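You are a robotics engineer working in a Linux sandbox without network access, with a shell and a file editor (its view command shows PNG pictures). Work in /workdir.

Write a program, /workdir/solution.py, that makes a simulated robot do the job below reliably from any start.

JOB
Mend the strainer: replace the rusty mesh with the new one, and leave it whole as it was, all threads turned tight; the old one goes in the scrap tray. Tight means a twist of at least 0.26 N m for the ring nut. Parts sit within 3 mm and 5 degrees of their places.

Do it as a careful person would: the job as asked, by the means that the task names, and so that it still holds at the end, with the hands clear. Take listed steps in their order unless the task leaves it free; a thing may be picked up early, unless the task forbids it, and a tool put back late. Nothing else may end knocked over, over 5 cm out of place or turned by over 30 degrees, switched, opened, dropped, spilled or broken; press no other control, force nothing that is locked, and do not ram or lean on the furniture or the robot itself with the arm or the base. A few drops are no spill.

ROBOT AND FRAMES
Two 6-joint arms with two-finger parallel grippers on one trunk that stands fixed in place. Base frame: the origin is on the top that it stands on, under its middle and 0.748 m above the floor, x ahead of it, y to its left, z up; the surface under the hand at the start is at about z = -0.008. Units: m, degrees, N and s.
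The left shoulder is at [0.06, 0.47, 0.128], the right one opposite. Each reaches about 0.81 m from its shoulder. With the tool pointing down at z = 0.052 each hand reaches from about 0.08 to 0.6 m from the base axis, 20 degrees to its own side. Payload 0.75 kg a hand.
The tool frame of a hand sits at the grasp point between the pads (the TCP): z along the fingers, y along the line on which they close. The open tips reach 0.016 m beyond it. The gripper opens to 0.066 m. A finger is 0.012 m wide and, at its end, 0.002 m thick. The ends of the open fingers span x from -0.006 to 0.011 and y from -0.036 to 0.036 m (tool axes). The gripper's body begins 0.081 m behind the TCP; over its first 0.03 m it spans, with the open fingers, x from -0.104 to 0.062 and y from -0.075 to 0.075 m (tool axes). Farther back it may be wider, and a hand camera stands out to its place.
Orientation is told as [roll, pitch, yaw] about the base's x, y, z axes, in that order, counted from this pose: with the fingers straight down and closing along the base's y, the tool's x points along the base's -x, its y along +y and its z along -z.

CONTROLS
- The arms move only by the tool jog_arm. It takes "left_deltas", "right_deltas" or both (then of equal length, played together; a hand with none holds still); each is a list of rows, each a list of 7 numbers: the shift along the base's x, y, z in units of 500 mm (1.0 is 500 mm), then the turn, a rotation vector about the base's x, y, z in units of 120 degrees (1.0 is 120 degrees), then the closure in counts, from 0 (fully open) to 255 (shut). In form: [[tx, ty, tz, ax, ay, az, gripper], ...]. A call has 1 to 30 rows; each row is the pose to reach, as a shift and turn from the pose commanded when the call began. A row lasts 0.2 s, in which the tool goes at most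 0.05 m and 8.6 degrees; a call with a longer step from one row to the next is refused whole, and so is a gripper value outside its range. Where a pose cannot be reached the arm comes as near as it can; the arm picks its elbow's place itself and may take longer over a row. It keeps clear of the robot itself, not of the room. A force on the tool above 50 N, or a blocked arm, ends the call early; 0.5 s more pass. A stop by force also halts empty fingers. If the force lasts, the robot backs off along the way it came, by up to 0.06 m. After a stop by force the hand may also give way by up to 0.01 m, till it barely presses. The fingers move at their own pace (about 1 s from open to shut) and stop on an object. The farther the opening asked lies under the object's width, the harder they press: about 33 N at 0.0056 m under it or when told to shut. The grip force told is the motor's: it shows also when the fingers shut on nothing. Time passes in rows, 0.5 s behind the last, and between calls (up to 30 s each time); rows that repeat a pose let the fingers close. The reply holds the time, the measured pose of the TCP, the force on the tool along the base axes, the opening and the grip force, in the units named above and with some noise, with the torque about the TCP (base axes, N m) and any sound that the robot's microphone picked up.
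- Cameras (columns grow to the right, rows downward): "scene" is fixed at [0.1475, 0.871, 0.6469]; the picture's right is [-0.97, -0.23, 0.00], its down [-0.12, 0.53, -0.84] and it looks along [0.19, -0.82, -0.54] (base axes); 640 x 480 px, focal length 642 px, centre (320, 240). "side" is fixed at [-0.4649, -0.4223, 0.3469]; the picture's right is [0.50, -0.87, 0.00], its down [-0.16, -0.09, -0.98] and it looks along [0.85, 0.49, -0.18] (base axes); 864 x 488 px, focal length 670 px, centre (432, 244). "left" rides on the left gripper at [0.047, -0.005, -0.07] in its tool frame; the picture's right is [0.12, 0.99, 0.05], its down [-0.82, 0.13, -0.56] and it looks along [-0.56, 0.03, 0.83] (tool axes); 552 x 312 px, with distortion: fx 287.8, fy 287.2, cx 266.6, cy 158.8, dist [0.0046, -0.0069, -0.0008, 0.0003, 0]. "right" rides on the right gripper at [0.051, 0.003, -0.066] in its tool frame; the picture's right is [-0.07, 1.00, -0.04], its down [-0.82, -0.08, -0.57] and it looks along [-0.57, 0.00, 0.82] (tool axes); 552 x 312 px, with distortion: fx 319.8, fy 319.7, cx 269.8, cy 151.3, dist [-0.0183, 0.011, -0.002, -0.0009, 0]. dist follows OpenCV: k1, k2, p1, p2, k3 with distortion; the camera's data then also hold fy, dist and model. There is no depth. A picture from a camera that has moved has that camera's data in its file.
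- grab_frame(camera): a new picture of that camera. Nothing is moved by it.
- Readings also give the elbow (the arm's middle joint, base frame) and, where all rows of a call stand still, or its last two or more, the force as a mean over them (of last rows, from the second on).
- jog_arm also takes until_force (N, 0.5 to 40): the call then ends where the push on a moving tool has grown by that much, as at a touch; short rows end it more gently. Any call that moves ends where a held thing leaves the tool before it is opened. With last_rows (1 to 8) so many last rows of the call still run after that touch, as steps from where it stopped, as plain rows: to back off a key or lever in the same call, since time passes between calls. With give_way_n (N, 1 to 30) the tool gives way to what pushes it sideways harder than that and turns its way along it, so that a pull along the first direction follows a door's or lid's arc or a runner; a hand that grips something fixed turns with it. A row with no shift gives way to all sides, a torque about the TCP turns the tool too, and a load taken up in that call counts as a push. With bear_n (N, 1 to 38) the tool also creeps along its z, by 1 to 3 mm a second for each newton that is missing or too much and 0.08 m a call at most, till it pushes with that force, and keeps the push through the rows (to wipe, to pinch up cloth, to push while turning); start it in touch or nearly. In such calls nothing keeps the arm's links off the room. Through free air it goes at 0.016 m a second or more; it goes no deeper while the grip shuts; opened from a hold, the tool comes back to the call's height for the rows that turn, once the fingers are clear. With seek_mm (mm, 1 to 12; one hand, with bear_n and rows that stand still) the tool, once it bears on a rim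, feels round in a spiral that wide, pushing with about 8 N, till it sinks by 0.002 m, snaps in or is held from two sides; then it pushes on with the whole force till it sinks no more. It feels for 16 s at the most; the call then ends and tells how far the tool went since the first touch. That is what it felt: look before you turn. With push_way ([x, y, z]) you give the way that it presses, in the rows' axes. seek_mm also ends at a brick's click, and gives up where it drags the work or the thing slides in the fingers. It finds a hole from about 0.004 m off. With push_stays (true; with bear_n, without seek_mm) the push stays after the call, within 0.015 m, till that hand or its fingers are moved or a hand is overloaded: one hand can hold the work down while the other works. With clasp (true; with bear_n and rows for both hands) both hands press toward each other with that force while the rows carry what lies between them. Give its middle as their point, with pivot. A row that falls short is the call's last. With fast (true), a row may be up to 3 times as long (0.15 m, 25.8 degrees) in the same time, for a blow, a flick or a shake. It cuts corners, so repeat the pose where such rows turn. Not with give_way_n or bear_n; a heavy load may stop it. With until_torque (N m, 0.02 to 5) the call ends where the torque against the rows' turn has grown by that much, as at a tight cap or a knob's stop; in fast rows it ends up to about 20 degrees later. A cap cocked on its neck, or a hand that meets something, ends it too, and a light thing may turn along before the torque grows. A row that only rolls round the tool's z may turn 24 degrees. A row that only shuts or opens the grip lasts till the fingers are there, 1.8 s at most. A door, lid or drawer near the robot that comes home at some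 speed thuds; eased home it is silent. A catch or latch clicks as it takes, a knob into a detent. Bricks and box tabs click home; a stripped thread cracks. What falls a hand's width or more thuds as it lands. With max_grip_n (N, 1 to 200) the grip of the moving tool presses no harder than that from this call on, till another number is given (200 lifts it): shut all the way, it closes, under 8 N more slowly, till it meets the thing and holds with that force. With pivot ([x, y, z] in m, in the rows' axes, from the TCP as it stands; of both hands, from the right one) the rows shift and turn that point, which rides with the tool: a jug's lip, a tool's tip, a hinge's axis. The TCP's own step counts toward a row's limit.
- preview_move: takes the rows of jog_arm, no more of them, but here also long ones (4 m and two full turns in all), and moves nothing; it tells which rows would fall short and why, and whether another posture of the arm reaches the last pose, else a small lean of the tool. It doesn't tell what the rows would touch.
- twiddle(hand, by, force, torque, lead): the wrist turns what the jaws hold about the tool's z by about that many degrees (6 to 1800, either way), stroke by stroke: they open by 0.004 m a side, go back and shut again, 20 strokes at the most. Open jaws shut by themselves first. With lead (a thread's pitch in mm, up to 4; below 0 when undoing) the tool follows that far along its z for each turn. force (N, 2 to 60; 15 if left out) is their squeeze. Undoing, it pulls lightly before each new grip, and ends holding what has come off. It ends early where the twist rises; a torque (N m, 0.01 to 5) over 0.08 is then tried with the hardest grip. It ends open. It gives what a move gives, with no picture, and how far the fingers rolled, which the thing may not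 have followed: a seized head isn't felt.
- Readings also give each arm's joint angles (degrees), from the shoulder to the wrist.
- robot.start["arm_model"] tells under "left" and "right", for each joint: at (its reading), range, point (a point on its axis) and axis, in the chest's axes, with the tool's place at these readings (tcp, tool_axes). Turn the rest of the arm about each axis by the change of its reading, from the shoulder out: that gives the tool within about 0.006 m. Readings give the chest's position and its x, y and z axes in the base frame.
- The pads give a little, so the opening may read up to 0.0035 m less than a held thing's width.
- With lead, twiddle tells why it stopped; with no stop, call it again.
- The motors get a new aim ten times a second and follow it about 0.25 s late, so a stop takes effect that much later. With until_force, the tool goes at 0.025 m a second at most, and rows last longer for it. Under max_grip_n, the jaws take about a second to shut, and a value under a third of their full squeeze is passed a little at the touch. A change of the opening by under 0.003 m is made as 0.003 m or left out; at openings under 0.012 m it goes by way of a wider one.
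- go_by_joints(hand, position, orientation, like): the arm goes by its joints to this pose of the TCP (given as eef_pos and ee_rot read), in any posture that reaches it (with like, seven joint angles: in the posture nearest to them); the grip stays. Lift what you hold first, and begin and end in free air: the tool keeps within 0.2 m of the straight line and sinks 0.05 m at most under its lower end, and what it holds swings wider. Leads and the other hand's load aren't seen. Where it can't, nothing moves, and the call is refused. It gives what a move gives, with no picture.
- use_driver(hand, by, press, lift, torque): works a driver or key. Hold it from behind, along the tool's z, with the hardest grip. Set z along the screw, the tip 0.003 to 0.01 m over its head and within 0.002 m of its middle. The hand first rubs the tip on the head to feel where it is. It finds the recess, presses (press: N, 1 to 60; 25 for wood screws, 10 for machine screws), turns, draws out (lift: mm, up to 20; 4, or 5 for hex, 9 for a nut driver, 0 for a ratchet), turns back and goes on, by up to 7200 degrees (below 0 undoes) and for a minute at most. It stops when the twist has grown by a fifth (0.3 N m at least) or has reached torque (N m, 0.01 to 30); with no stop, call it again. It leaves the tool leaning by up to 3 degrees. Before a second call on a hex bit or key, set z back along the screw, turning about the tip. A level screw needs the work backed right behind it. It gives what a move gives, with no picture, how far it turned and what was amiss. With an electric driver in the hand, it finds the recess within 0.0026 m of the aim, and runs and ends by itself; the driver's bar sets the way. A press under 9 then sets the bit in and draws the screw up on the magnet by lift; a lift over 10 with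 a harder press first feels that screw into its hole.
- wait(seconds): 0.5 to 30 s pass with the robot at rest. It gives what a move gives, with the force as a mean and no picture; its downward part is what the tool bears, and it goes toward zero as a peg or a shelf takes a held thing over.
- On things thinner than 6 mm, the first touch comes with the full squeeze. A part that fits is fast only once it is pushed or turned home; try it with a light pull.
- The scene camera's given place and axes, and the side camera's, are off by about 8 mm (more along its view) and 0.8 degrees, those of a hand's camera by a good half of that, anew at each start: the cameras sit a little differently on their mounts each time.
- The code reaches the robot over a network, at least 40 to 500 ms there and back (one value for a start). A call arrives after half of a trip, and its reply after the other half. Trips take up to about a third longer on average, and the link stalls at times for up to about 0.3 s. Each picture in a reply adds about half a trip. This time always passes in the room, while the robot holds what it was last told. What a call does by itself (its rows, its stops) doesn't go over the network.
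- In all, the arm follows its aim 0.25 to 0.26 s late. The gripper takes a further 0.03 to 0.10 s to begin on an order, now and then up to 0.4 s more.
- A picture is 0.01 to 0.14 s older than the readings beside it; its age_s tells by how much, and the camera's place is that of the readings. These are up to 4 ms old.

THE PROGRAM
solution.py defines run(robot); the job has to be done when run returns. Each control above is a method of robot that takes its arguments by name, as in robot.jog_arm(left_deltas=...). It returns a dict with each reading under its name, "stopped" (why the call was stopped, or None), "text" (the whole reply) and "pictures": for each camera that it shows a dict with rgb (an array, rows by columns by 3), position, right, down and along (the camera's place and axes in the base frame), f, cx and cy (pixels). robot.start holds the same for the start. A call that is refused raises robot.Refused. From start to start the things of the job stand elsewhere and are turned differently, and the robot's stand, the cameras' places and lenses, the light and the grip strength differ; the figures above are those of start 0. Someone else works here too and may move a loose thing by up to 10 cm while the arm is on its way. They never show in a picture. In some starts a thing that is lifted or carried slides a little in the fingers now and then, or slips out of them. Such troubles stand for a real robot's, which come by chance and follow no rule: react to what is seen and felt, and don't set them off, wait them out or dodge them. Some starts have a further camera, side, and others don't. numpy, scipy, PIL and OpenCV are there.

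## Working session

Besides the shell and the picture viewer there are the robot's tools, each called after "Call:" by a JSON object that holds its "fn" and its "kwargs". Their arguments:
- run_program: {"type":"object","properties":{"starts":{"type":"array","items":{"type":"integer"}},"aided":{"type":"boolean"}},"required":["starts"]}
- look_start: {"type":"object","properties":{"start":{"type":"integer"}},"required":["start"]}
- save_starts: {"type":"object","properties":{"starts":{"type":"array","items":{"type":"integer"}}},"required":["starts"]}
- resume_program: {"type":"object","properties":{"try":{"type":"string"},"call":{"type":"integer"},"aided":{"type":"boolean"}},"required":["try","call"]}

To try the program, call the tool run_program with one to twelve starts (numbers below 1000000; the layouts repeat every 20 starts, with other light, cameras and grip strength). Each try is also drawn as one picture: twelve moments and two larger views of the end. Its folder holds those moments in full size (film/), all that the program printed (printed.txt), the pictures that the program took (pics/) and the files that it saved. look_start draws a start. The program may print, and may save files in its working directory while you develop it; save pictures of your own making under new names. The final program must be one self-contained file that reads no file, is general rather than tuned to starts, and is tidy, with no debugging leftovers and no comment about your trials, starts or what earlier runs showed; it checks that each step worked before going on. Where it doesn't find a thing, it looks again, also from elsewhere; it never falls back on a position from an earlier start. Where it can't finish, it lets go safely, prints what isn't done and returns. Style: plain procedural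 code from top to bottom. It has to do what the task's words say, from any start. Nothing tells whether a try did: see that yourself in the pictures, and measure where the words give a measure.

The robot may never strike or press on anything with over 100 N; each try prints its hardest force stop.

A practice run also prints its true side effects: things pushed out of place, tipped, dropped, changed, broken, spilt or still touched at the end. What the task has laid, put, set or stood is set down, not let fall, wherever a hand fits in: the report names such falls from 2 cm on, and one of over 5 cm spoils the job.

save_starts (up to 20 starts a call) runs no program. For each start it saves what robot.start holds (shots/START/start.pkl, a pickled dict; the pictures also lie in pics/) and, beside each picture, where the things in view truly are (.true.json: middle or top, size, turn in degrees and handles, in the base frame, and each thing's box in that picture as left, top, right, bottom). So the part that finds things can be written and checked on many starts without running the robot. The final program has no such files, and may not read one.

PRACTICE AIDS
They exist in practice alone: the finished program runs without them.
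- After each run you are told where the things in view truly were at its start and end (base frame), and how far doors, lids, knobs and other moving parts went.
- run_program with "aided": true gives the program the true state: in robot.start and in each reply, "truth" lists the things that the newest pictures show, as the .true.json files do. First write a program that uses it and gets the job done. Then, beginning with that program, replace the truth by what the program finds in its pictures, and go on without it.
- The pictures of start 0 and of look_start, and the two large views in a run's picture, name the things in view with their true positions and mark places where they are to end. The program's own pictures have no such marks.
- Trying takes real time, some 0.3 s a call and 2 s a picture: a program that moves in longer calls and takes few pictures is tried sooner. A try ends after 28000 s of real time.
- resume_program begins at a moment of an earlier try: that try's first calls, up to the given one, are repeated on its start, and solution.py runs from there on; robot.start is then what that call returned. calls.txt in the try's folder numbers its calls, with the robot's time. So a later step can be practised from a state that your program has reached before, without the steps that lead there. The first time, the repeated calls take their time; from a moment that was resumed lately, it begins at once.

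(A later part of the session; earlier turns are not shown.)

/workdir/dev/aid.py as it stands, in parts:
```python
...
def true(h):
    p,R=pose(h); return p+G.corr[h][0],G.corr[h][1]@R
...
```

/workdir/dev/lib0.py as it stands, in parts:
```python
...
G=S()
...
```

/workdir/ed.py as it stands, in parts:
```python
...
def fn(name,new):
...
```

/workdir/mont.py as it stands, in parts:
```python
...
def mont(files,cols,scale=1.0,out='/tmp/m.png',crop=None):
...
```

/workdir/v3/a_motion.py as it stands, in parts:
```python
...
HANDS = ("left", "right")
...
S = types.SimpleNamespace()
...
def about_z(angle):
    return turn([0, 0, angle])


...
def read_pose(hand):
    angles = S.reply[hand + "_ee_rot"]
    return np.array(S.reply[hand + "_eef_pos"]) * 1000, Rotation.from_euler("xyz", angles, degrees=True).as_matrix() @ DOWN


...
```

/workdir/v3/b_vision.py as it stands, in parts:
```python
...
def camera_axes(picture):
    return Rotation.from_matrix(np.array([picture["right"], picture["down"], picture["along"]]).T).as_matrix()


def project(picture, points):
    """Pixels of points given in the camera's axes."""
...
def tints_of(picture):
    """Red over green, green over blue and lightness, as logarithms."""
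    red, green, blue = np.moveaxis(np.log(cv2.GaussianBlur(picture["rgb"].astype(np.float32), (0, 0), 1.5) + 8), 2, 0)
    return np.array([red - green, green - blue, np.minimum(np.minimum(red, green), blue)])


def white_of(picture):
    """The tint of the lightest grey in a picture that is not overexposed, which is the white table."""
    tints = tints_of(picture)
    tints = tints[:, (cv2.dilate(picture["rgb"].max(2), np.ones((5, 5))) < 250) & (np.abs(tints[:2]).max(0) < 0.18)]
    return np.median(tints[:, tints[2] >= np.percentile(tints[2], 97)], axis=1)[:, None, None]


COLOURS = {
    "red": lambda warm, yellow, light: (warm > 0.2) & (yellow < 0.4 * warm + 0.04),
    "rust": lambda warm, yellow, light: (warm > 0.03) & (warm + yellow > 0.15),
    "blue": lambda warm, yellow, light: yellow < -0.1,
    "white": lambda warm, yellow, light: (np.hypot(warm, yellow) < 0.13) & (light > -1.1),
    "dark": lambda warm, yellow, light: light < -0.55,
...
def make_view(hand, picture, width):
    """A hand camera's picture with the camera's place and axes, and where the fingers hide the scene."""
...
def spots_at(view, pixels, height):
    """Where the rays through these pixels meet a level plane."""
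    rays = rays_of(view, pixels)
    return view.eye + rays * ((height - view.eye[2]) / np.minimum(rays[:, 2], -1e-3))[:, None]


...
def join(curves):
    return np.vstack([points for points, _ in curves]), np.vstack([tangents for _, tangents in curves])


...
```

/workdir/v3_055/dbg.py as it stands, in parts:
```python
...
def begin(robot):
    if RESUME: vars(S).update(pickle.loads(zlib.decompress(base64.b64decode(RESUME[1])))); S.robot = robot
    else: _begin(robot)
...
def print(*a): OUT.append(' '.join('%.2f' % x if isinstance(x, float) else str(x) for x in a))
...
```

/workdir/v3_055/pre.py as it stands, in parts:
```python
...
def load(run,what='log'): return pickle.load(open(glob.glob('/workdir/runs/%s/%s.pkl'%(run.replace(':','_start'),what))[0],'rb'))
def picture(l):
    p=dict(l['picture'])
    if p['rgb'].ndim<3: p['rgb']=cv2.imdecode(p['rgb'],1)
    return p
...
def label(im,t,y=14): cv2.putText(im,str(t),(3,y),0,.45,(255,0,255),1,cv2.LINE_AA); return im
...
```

```bash
cd /workdir; python3 -c "
import json
for t in json.load(open('shots/406/pics/000_scene.true.json'))['things']:
    if 'board' in t['name']: print(t)"; cat > co.py <<'E'
exec(open('/workdir/v3/pre.py').read())
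import types
D=[]
for f in sorted(glob.glob('shots/*/start.pkl')):
    n=int(f.split('/')[1]); st=pickle.load(open(f,'rb'))
    begin(types.SimpleNamespace(start=st))
    b=[t for c in ('scene','left','right') for t in json.load(open('shots/%d/pics/000_%s.true.json'%(n,c)))['things'] if 'board' in t['name']][0]
    for h in HANDS:
        v=make_view(h,st['pictures'][h],66)
        uv=np.mgrid[0:552,0:312].T.reshape(-1,2)
        P=(spots_at(v,uv,0)-np.array(b['centre'])*1000)@about_z(b.get('yaw',b.get('turn')))
        out=(np.abs(P[:,:2])-np.array(b['size'][:2])*500).max(1).reshape(312,552)
        D.append(dict(n=n,h=h,rgb=st['pictures'][h]['rgb'],hidden=v.hidden,board=(out<-35)&~v.hidden,table=(out>25)&(out<90)&~v.hidden,mount=(S.mount[h][0]-S.told_mount[h][0])@S.told_mount[h][1]))
pickle.dump(D,open('/tmp/co.pkl','wb')); print(len(D))
E
time python3 co.py
```

```text
{'name': 'strainer board', 'centre': [0.292, 0.062, -0.001], 'size': [0.5, 0.3, 0.008], 'yaw': -90.0, 'tilt': 0, 'foot_top_z': [-0.005, 0.003], 'box': [163, 210, 515, 453]}Traceback (most recent call last):
  File "/workdir/co.py", line 7, in <module>
    b=[t for c in ('scene','left','right') for t in json.load(open('shots/%d/pics/000_%s.true.json'%(n,c)))['things'] if 'board' in t['name']][0]
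      ~~~~~~~~~~~~~~~~~~~~~~~~~~~~~~~~~~~~~~~~~~~~~~~~~~~~~~~~~~~~~~~~~~~~~~~~~~~~~~~~~~~~~~~~~~~~~~~~~~~~~~~~~~~~~~~~~~~~~~~~~~~~~~~~~~~~~~~~^^^
IndexError: list index out of range

real	0m3.433s
user	0m4.012s
sys	0m0.320s
```

```bash
cd /workdir; python3 - <<'E'
s=open('co.py').read()
s=s.replace("""b=[t for c in ('scene','left','right') for t in json.load(open('shots/%d/pics/000_%s.true.json'%(n,c)))['things'] if 'board' in t['name']][0]""","b=B.get(n%20)\n    if not b: continue")
s=s.replace("D=[]","D=[]; B={int(f.split('/')[1])%20:t for f in glob.glob('shots/*/pics/*.true.json') for t in json.load(open(f))['things'] if 'board' in t['name']}")
open('co.py','w').write(s)
E
time python3 co.py; cat > co2.py <<'E'
exec(open('/workdir/v3/pre.py').read())
np.set_printoptions(precision=2)
D=pickle.load(open('/tmp/co.pkl','rb')); R=[]
for d in D:
    t=tints_of(d); w=white_of(d); m=COLOURS['board'](*(t-w))
    fing=cv2.erode(d['hidden'].astype(np.uint8),np.ones((21,21)),borderValue=0)>0
    R.append(np.r_[np.median(d['rgb'][d['table']],0),np.median(t[:,d['table']],1),np.median(t[:,d['board']],1),np.median(t[:,fing],1),w.ravel(),m[d['board']].mean(),m[d['table']].mean(),d['board'].sum()])
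R=np.array(R); ok=R[:,-1]>3000
print(ok.sum(),'of',len(R)); pc=[0,1,5,50,95,99,100]
for nm,c in (('table rgb',R[:,0:3]),('table',R[:,3:6]),('board',R[:,6:9]),('finger',R[:,9:12]),('white',R[:,12:15]),('board-white',R[:,6:9]-R[:,12:15]),('board-table',R[:,6:9]-R[:,3:6]),('cover',R[:,15:17])):
    print(nm); print(np.percentile(c[ok],pc,axis=0).T)
for i in np.argsort(np.where(ok,R[:,15],2))[:10]: print(D[i]['n'],D[i]['h'],R[i])
pickle.dump(R,open('/tmp/co2.pkl','wb'))
print(np.abs([d['mount'] for d in D]).max(0))
idx=list(np.argsort(-np.nan_to_num(R[:,8]))[:6])+list(np.argsort(R[:,5])[:3])+list(np.argsort(R[:,3])[[0,-1]])+list(np.argsort(R[:,4])[[0,-1]])+list(np.argsort(np.where(ok,R[:,15],2))[:7])
mont([label(cv2.resize(D[i]['rgb'],None,fx=.45,fy=.45,interpolation=cv2.INTER_AREA),'%d %s'%(D[i]['n'],D[i]['h'])) for i in idx],5)
E
python3 co2.py 2>/dev/null
```

```text
324
275 of 324
table rgb
[[133.   154.   170.7  208.   253.   254.26 255.  ]
 [130.   156.   171.7  207.   253.   254.   255.  ]
 [123.   156.36 167.7  204.   250.3  254.   255.  ]]
table
[[-0.12 -0.1  -0.07 -0.    0.07  0.09  0.1 ]
 [-0.08 -0.07 -0.05  0.01  0.09  0.11  0.13]
 [ 4.88  5.02  5.15  5.33  5.53  5.57  5.57]]
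board
[[-0.33 -0.31 -0.3  -0.2  -0.12 -0.08 -0.04]
 [-0.02 -0.    0.03  0.11  0.19  0.23  0.34]
 [ 4.45  4.63  4.73  4.91  5.08  5.15  5.24]]
finger
[[-0.14 -0.13 -0.1  -0.01  0.06  0.08  0.12]
 [-0.05 -0.04 -0.01  0.06  0.14  0.17  0.23]
 [ 2.69  2.95  3.07  3.36  3.62  3.72  3.81]]
white
[[-0.12 -0.1  -0.08 -0.    0.07  0.09  0.1 ]
 [-0.09 -0.08 -0.05  0.01  0.09  0.1   0.14]
 [ 4.94  5.18  5.27  5.42  5.5   5.52  5.52]]
board-white
[[-0.27 -0.26 -0.24 -0.2  -0.16 -0.09 -0.02]
 [-0.01  0.02  0.05  0.09  0.13  0.18  0.25]
 [-0.76 -0.69 -0.65 -0.5  -0.34 -0.25 -0.07]]
board-table
[[-0.27 -0.26 -0.24 -0.2  -0.16 -0.11 -0.01]
 [ 0.01  0.04  0.05  0.09  0.13  0.17  0.25]
 [-0.68 -0.65 -0.59 -0.43 -0.21 -0.14 -0.  ]]
cover
[[0.   0.5  0.6  0.85 1.   1.   1.  ]
 [0.   0.   0.   0.01 0.03 0.05 0.09]]
406 left [  255.     255.     255.       0.       0.       5.57    -0.14     0.11     5.24     0.05     0.06     3.81    -0.12     0.1      5.31     0.       0.   23664.  ]
6110 right [  190.     196.     212.      -0.03    -0.08     5.29    -0.04     0.13     5.07    -0.1     -0.04     3.44    -0.02    -0.08     5.38     0.48     0.01 16685.  ]
30 right [  181.     187.     167.      -0.03     0.1      5.17    -0.08     0.34     4.97    -0.03     0.15     3.24    -0.03     0.09     5.26     0.49     0.02 17290.  ]
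6018 right [  252.     253.     253.      -0.      -0.       5.56    -0.1      0.22     4.99    -0.04     0.05     3.42     0.      -0.01     5.51     0.5      0.01 11129.  ]
115 right [ 215.    223.    228.     -0.04   -0.02    5.41   -0.24    0.08    4.89   -0.08    0.      3.13   -0.03   -0.02    5.46    0.53    0.02 7980.  ]
6411 right [ 170.    180.    172.     -0.06    0.05    5.18   -0.25    0.15    4.78   -0.09    0.08    3.04   -0.04    0.1     5.29    0.56    0.   7619.  ]
37 right [  196.     190.     193.       0.03    -0.02     5.28    -0.13     0.06     4.84     0.03     0.02     3.33     0.03    -0.02     5.34     0.57     0.02 20513.  ]
6017 right [  252.     230.     235.       0.07    -0.02     5.47    -0.12     0.07     5.04     0.04     0.02     3.24     0.09    -0.02     5.43     0.58     0.02 16629.  ]
6415 right [ 254.    254.    254.      0.     -0.      5.57   -0.17    0.08    5.04   -0.01    0.08    3.22    0.02   -0.01    5.47    0.58    0.02 9277.  ]
18 right [ 221.    225.    228.     -0.02   -0.01    5.43   -0.19    0.08    5.05   -0.02    0.04    3.39   -0.02   -0.01    5.49    0.58    0.01 9067.  ]
[ 8.73  9.2  18.46]
real	1m21.140s
user	1m42.224s
sys	0m5.168s
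```

View /tmp/m.png

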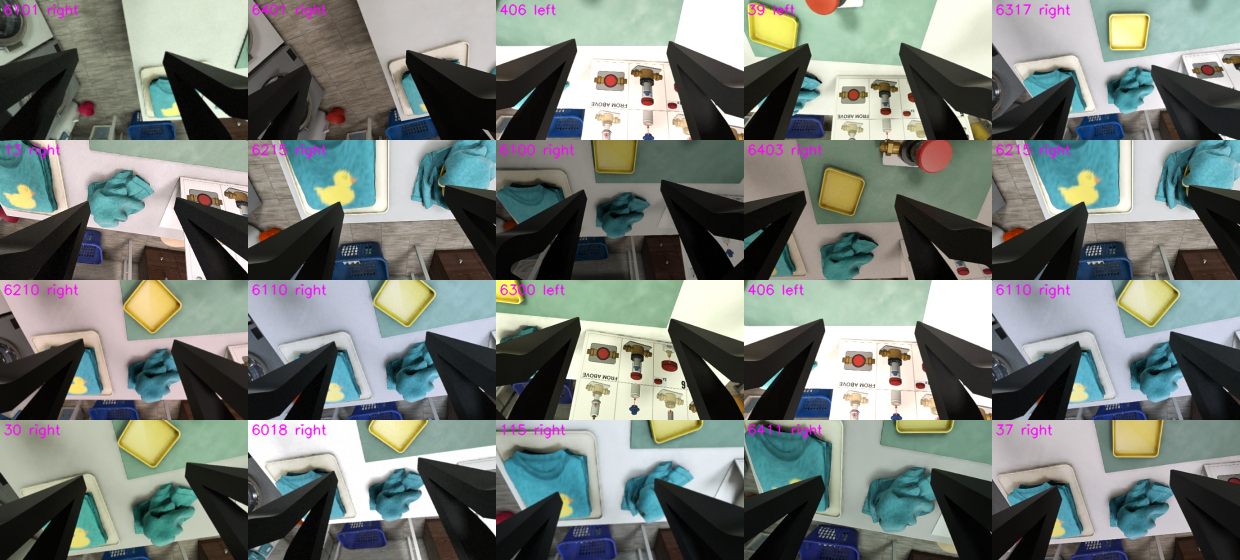

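```bash
cd /workdir; cp /tmp/co2.pkl /tmp/co2_old.pkl; python3 - <<'E'
from ed import *
fn('white_of','''
def white_of(picture):
    """The tint of the lightest grey that is not overexposed, mostly the white table; the dark fingers tell roughly what grey is."""
    tints = tints_of(picture)
    grey = np.median(tints[:2, tints[2] < np.percentile(tints[2], 25)], axis=1) - [0, 0.05]
    exposed = cv2.dilate(picture["rgb"].max(2), np.ones((5, 5))) < 250
    tints = tints[:, exposed & (np.hypot(tints[0] - grey[0], tints[1] - grey[1]) < 0.13)]
    return np.median(tints[:, tints[2] >= np.percentile(tints[2], 97)], axis=1)[:, None, None]
''')
E
cat > co3.py <<'E'
exec(open('/workdir/v3/pre.py').read())
np.set_printoptions(precision=2)
D=pickle.load(open('/tmp/co.pkl','rb')); R=pickle.load(open('/tmp/co2_old.pkl','rb')); G=[]
for d,r in zip(D,R):
    t=tints_of(d); w=white_of(d).ravel(); g=np.median(t[:2, t[2] < np.percentile(t[2], 25)], axis=1); G.append(g-r[12:14])
    if np.abs(w-r[12:15]).max()>0.03: print(d['n'],d['h'],w,r[12:15],g,'board',r[6:9]-w)
print(np.percentile(G,[0,1,5,50,95,99,100],axis=0).T)
E
python3 co3.py
```

```text
406 left [0.07 0.06 5.2 ] [-0.12  0.1   5.31] [0.04 0.06] board [-0.21  0.06  0.03]
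6017 left [ 0.07 -0.08  5.42] [ 0.07 -0.09  5.36] [ 0.01 -0.03] board [-0.21  0.07 -0.41]
6217 right [-0.03 -0.04  5.27] [-0.02  0.01  5.36] [-0.12 -0.05] board [-0.18  0.04 -0.34]
[[-0.1  -0.08 -0.06 -0.02  0.03  0.06  0.16]
 [-0.06 -0.03 -0.01  0.05  0.11  0.14  0.16]]
```

```bash
cd /workdir; python3 - <<'E'
from ed import *
fn('white_of','''
def white_of(picture):
    """The tints of white, from the lightest grey that is not overexposed; the dark fingers tell roughly what grey is."""
    tints = tints_of(picture)
    dark, lightest = np.percentile(tints[2], [25, 98.5])
    grey = np.median(tints[:2, tints[2] < dark], axis=1) + [0.02, -0.05]
    exposed = cv2.dilate(picture["rgb"].max(2), np.ones((5, 5))) < 250
    tints = tints[:, exposed & (np.hypot(tints[0] - grey[0], tints[1] - grey[1]) < 0.14)]
    return np.r_[np.median(tints[:2, tints[2] >= np.percentile(tints[2], 97)], axis=1), lightest][:, None, None]
''')
E
sed -i 's/np.abs(w-r\[12:15\]).max()>0.03/np.abs((w-r[12:15])*[1,1,.25]).max()>0.03/' co3.py; python3 co3.py; cat > co4.py <<'E'
exec(open('/workdir/v3/pre.py').read())
import types
np.set_printoptions(precision=2)
D=pickle.load(open('/tmp/co.pkl','rb')); R=pickle.load(open('/tmp/co2_old.pkl','rb')); F={}
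for d,r in zip(D,R):
    st=pickle.load(open('shots/%d/start.pkl'%d['n'],'rb')); S.reply=st; pic=st['pictures'][d['h']]; p,Q=read_pose(d['h'])
    ax=Q.T@camera_axes(pic); spot=Q.T@(np.array(pic['position'])*1000-p)+ax@d['mount']; u=project(pic,(np.array([0,0,16])-spot)@ax)
    g=d['rgb'].astype(np.float32).mean(2); gr=np.hypot(cv2.Sobel(g,5,1,0),cv2.Sobel(g,5,0,1))/8
    noise=np.median(np.abs(g-cv2.GaussianBlur(g,(0,0),1.5))[g>100])
    for k,x in dict(finger=r[11],sat=(d['rgb'].max(2)>250).mean(),light=np.percentile(g,90),sharp=np.percentile(gr,99.7)/np.percentile(g,95),noise=noise,f=pic['f'],u=u[0],v=u[1],x=spot[0],y=spot[1],z=spot[2]).items(): F.setdefault(k,[]).append((float(x),d['n'],d['h'][0]))
for k,x in F.items():
    x.sort(); print(k,' '.join('%d%s:%.2f'%(n,h,a) for a,n,h in x[:4]+[x[len(x)//2]]+x[-4:]))
E
python3 co4.py
```

```text
1 left [0.04 0.04 5.57] [0.04 0.04 5.44] [0.07 0.12] board [-0.2   0.09 -0.55]
115 left [ 0.02 -0.01  5.57] [ 0.02 -0.01  5.22] [-0.  0.] board [nan nan nan]
19 left [-0.07  0.03  5.57] [-0.07  0.03  5.43] [-0.08  0.04] board [-0.18  0.07 -0.63]
20 left [-0.07  0.04  5.57] [-0.07  0.04  5.44] [-0.06  0.08] board [-0.19  0.06 -0.52]
22 right [-0.03  0.06  5.57] [-0.03  0.06  5.43] [-0.03  0.06] board [-0.19  0.09 -0.48]
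29 right [-0.05  0.06  5.56] [-0.05  0.06  5.42] [-0.07  0.05] board [-0.19  0.06 -0.6 ]
324 right [0.09 0.02 5.55] [0.09 0.02 5.4 ] [0.06 0.06] board [-0.2   0.11 -0.53]
406 left [0.07 0.06 5.57] [-0.12  0.1   5.31] [0.04 0.06] board [-0.21  0.06 -0.33]
5010 right [-0.05  0.09  5.57] [-0.05  0.09  5.44] [-0.05  0.14] board [-0.15  0.08 -0.54]
6004 right [0.03 0.06 5.56] [0.03 0.06 5.44] [0.01 0.09] board [-0.19  0.09 -0.54]
6007 left [0.09 0.03 5.57] [0.09 0.03 5.42] [0.03 0.04] board [-0.23  0.06 -0.59]
6010 left [0.02 0.03 5.57] [0.02 0.03 5.45] [-0.    0.06] board [-0.19  0.08 -0.6 ]
6015 left [-0.05  0.09  5.54] [-0.05  0.09  5.38] [0.04 0.11] board [nan nan nan]
6015 right [-0.1   0.1   5.57] [-0.1   0.1   5.35] [-0.07  0.1 ] board [-0.2   0.06 -0.51]
6017 left [ 0.07 -0.08  5.57] [ 0.07 -0.09  5.36] [ 0.01 -0.03] board [-0.21  0.07 -0.56]
6103 left [0.01 0.05 5.57] [0.01 0.05 5.45] [0.03 0.1 ] board [-0.21  0.11 -0.47]
6105 left [-0.03  0.06  5.57] [-0.03  0.06  5.45] [-0.07  0.05] board [-0.21  0.03 -0.46]
6112 left [0.05 0.06 5.53] [0.05 0.06 5.4 ] [0.05 0.14] board [-0.21  0.13 -0.67]
6112 right [0.06 0.08 5.57] [0.06 0.08 5.32] [0.02 0.08] board [-0.2   0.01 -0.47]
6115 left [0.04 0.12 5.57] [0.03 0.12 5.23] [0.01 0.11] board [nan nan nan]
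6117 left [-0.09  0.1   5.57] [-0.09  0.1   5.43] [-0.09  0.08] board [-0.21  0.05 -0.66]
6201 left [-0.04 -0.03  5.56] [-0.04 -0.03  5.35] [-0.07  0.02] board [-0.21  0.08 -0.7 ]
6201 right [-0.09  0.07  5.57] [-0.09  0.07  5.31] [-0.11  0.11] board [-0.19  0.06 -0.5 ]
6213 left [0.05 0.04 5.57] [0.05 0.04 5.43] [0.03 0.05] board [-0.23  0.05 -0.53]
6214 right [0.07 0.03 5.57] [0.07 0.03 5.42] [0.08 0.12] board [-0.17  0.1  -0.53]
6301 left [-0.06  0.03  5.57] [-0.06  0.03  5.45] [-0.08  0.05] board [-0.19  0.09 -0.59]
6304 right [-0.09  0.09  5.56] [-0.09  0.09  5.4 ] [-0.07  0.07] board [-0.2   0.07 -0.72]
6409 right [0.01 0.06 5.55] [0.01 0.06 5.43] [-0.01  0.12] board [-0.2   0.1  -0.56]
8 left [0.05 0.05 5.57] [0.05 0.05 5.41] [0.07 0.11] board [nan nan nan]
[[-0.1  -0.08 -0.06 -0.02  0.03  0.06  0.16]
 [-0.06 -0.03 -0.01  0.05  0.11  0.14  0.16]]
finger 6100r:2.69 15r:2.79 6208r:2.85 6401r:2.87 7l:3.33 9l:3.72 6105l:3.78 406l:3.81 6115l:4.12
sat 0l:0.00 2l:0.00 3l:0.00 3r:0.00 6216r:0.00 115l:0.31 6105l:0.33 406l:0.34 6115l:0.53
light 6100r:129.67 6403r:149.67 6019l:164.00 6207l:165.67 6404l:216.67 6115l:255.00 6201r:255.00 6315l:255.00 6408l:255.00
sharp 8r:0.19 35r:0.21 115r:0.21 6316r:0.23 116r:0.33 13l:0.45 6101l:0.45 6306r:0.46 30l:0.46
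noise 6103l:0.47 104l:0.49 117l:0.53 27l:0.53 6008r:1.05 6016r:2.18 8l:2.20 6012r:2.31 6308l:2.36
f 6115l:244.90 118l:250.90 10l:251.20 6305l:251.30 109r:291.00 6204l:333.70 324l:334.40 6318l:334.40 6400l:340.90
u 6112l:230.25 22l:232.89 6403r:236.83 8l:237.45 22r:277.44 6219r:319.33 14r:330.66 6008r:332.74 25l:334.88
v 6003l:75.50 100r:78.66 6219l:84.50 2r:85.11 17l:133.90 39r:174.49 3l:175.92 6114l:179.51 6212l:183.36
x 6007r:35.49 112l:37.24 6214r:38.05 6019l:38.34 14r:49.96 20l:61.41 6212r:61.81 6114l:61.89 39r:62.17
y 6318l:-14.22 6212l:-12.94 25l:-12.13 6306l:-11.73 2l:-0.02 6315r:10.97 118r:11.60 6405r:12.58 6415r:13.30
z 118r:-81.20 118l:-81.14 6319l:-80.66 6304r:-80.35 6307r:-68.72 107r:-56.31 6007r:-55.78 22l:-55.17 5l:-55.14
```

```bash
cd /workdir; grep -n "def white_of" -A 9 v3/b_vision.py; python3 mk3.py; ls runs | tail -2
```

```text
82:def white_of(picture):
83-    """The tints of white, from the lightest grey that is not overexposed; the dark fingers tell roughly what grey is."""
84-    tints = tints_of(picture)
85-    dark, lightest = np.percentile(tints[2], [25, 98.5])
86-    grey = np.median(tints[:2, tints[2] < dark], axis=1) + [0.02, -0.05]
87-    exposed = cv2.dilate(picture["rgb"].max(2), np.ones((5, 5))) < 250
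88-    tints = tints[:, exposed & (np.hypot(tints[0] - grey[0], tints[1] - grey[1]) < 0.14)]
89-    return np.r_[np.median(tints[:2, tints[2] >= np.percentile(tints[2], 97)], axis=1), lightest][:, None, None]
90-
91-
055_start411
055_start412
```

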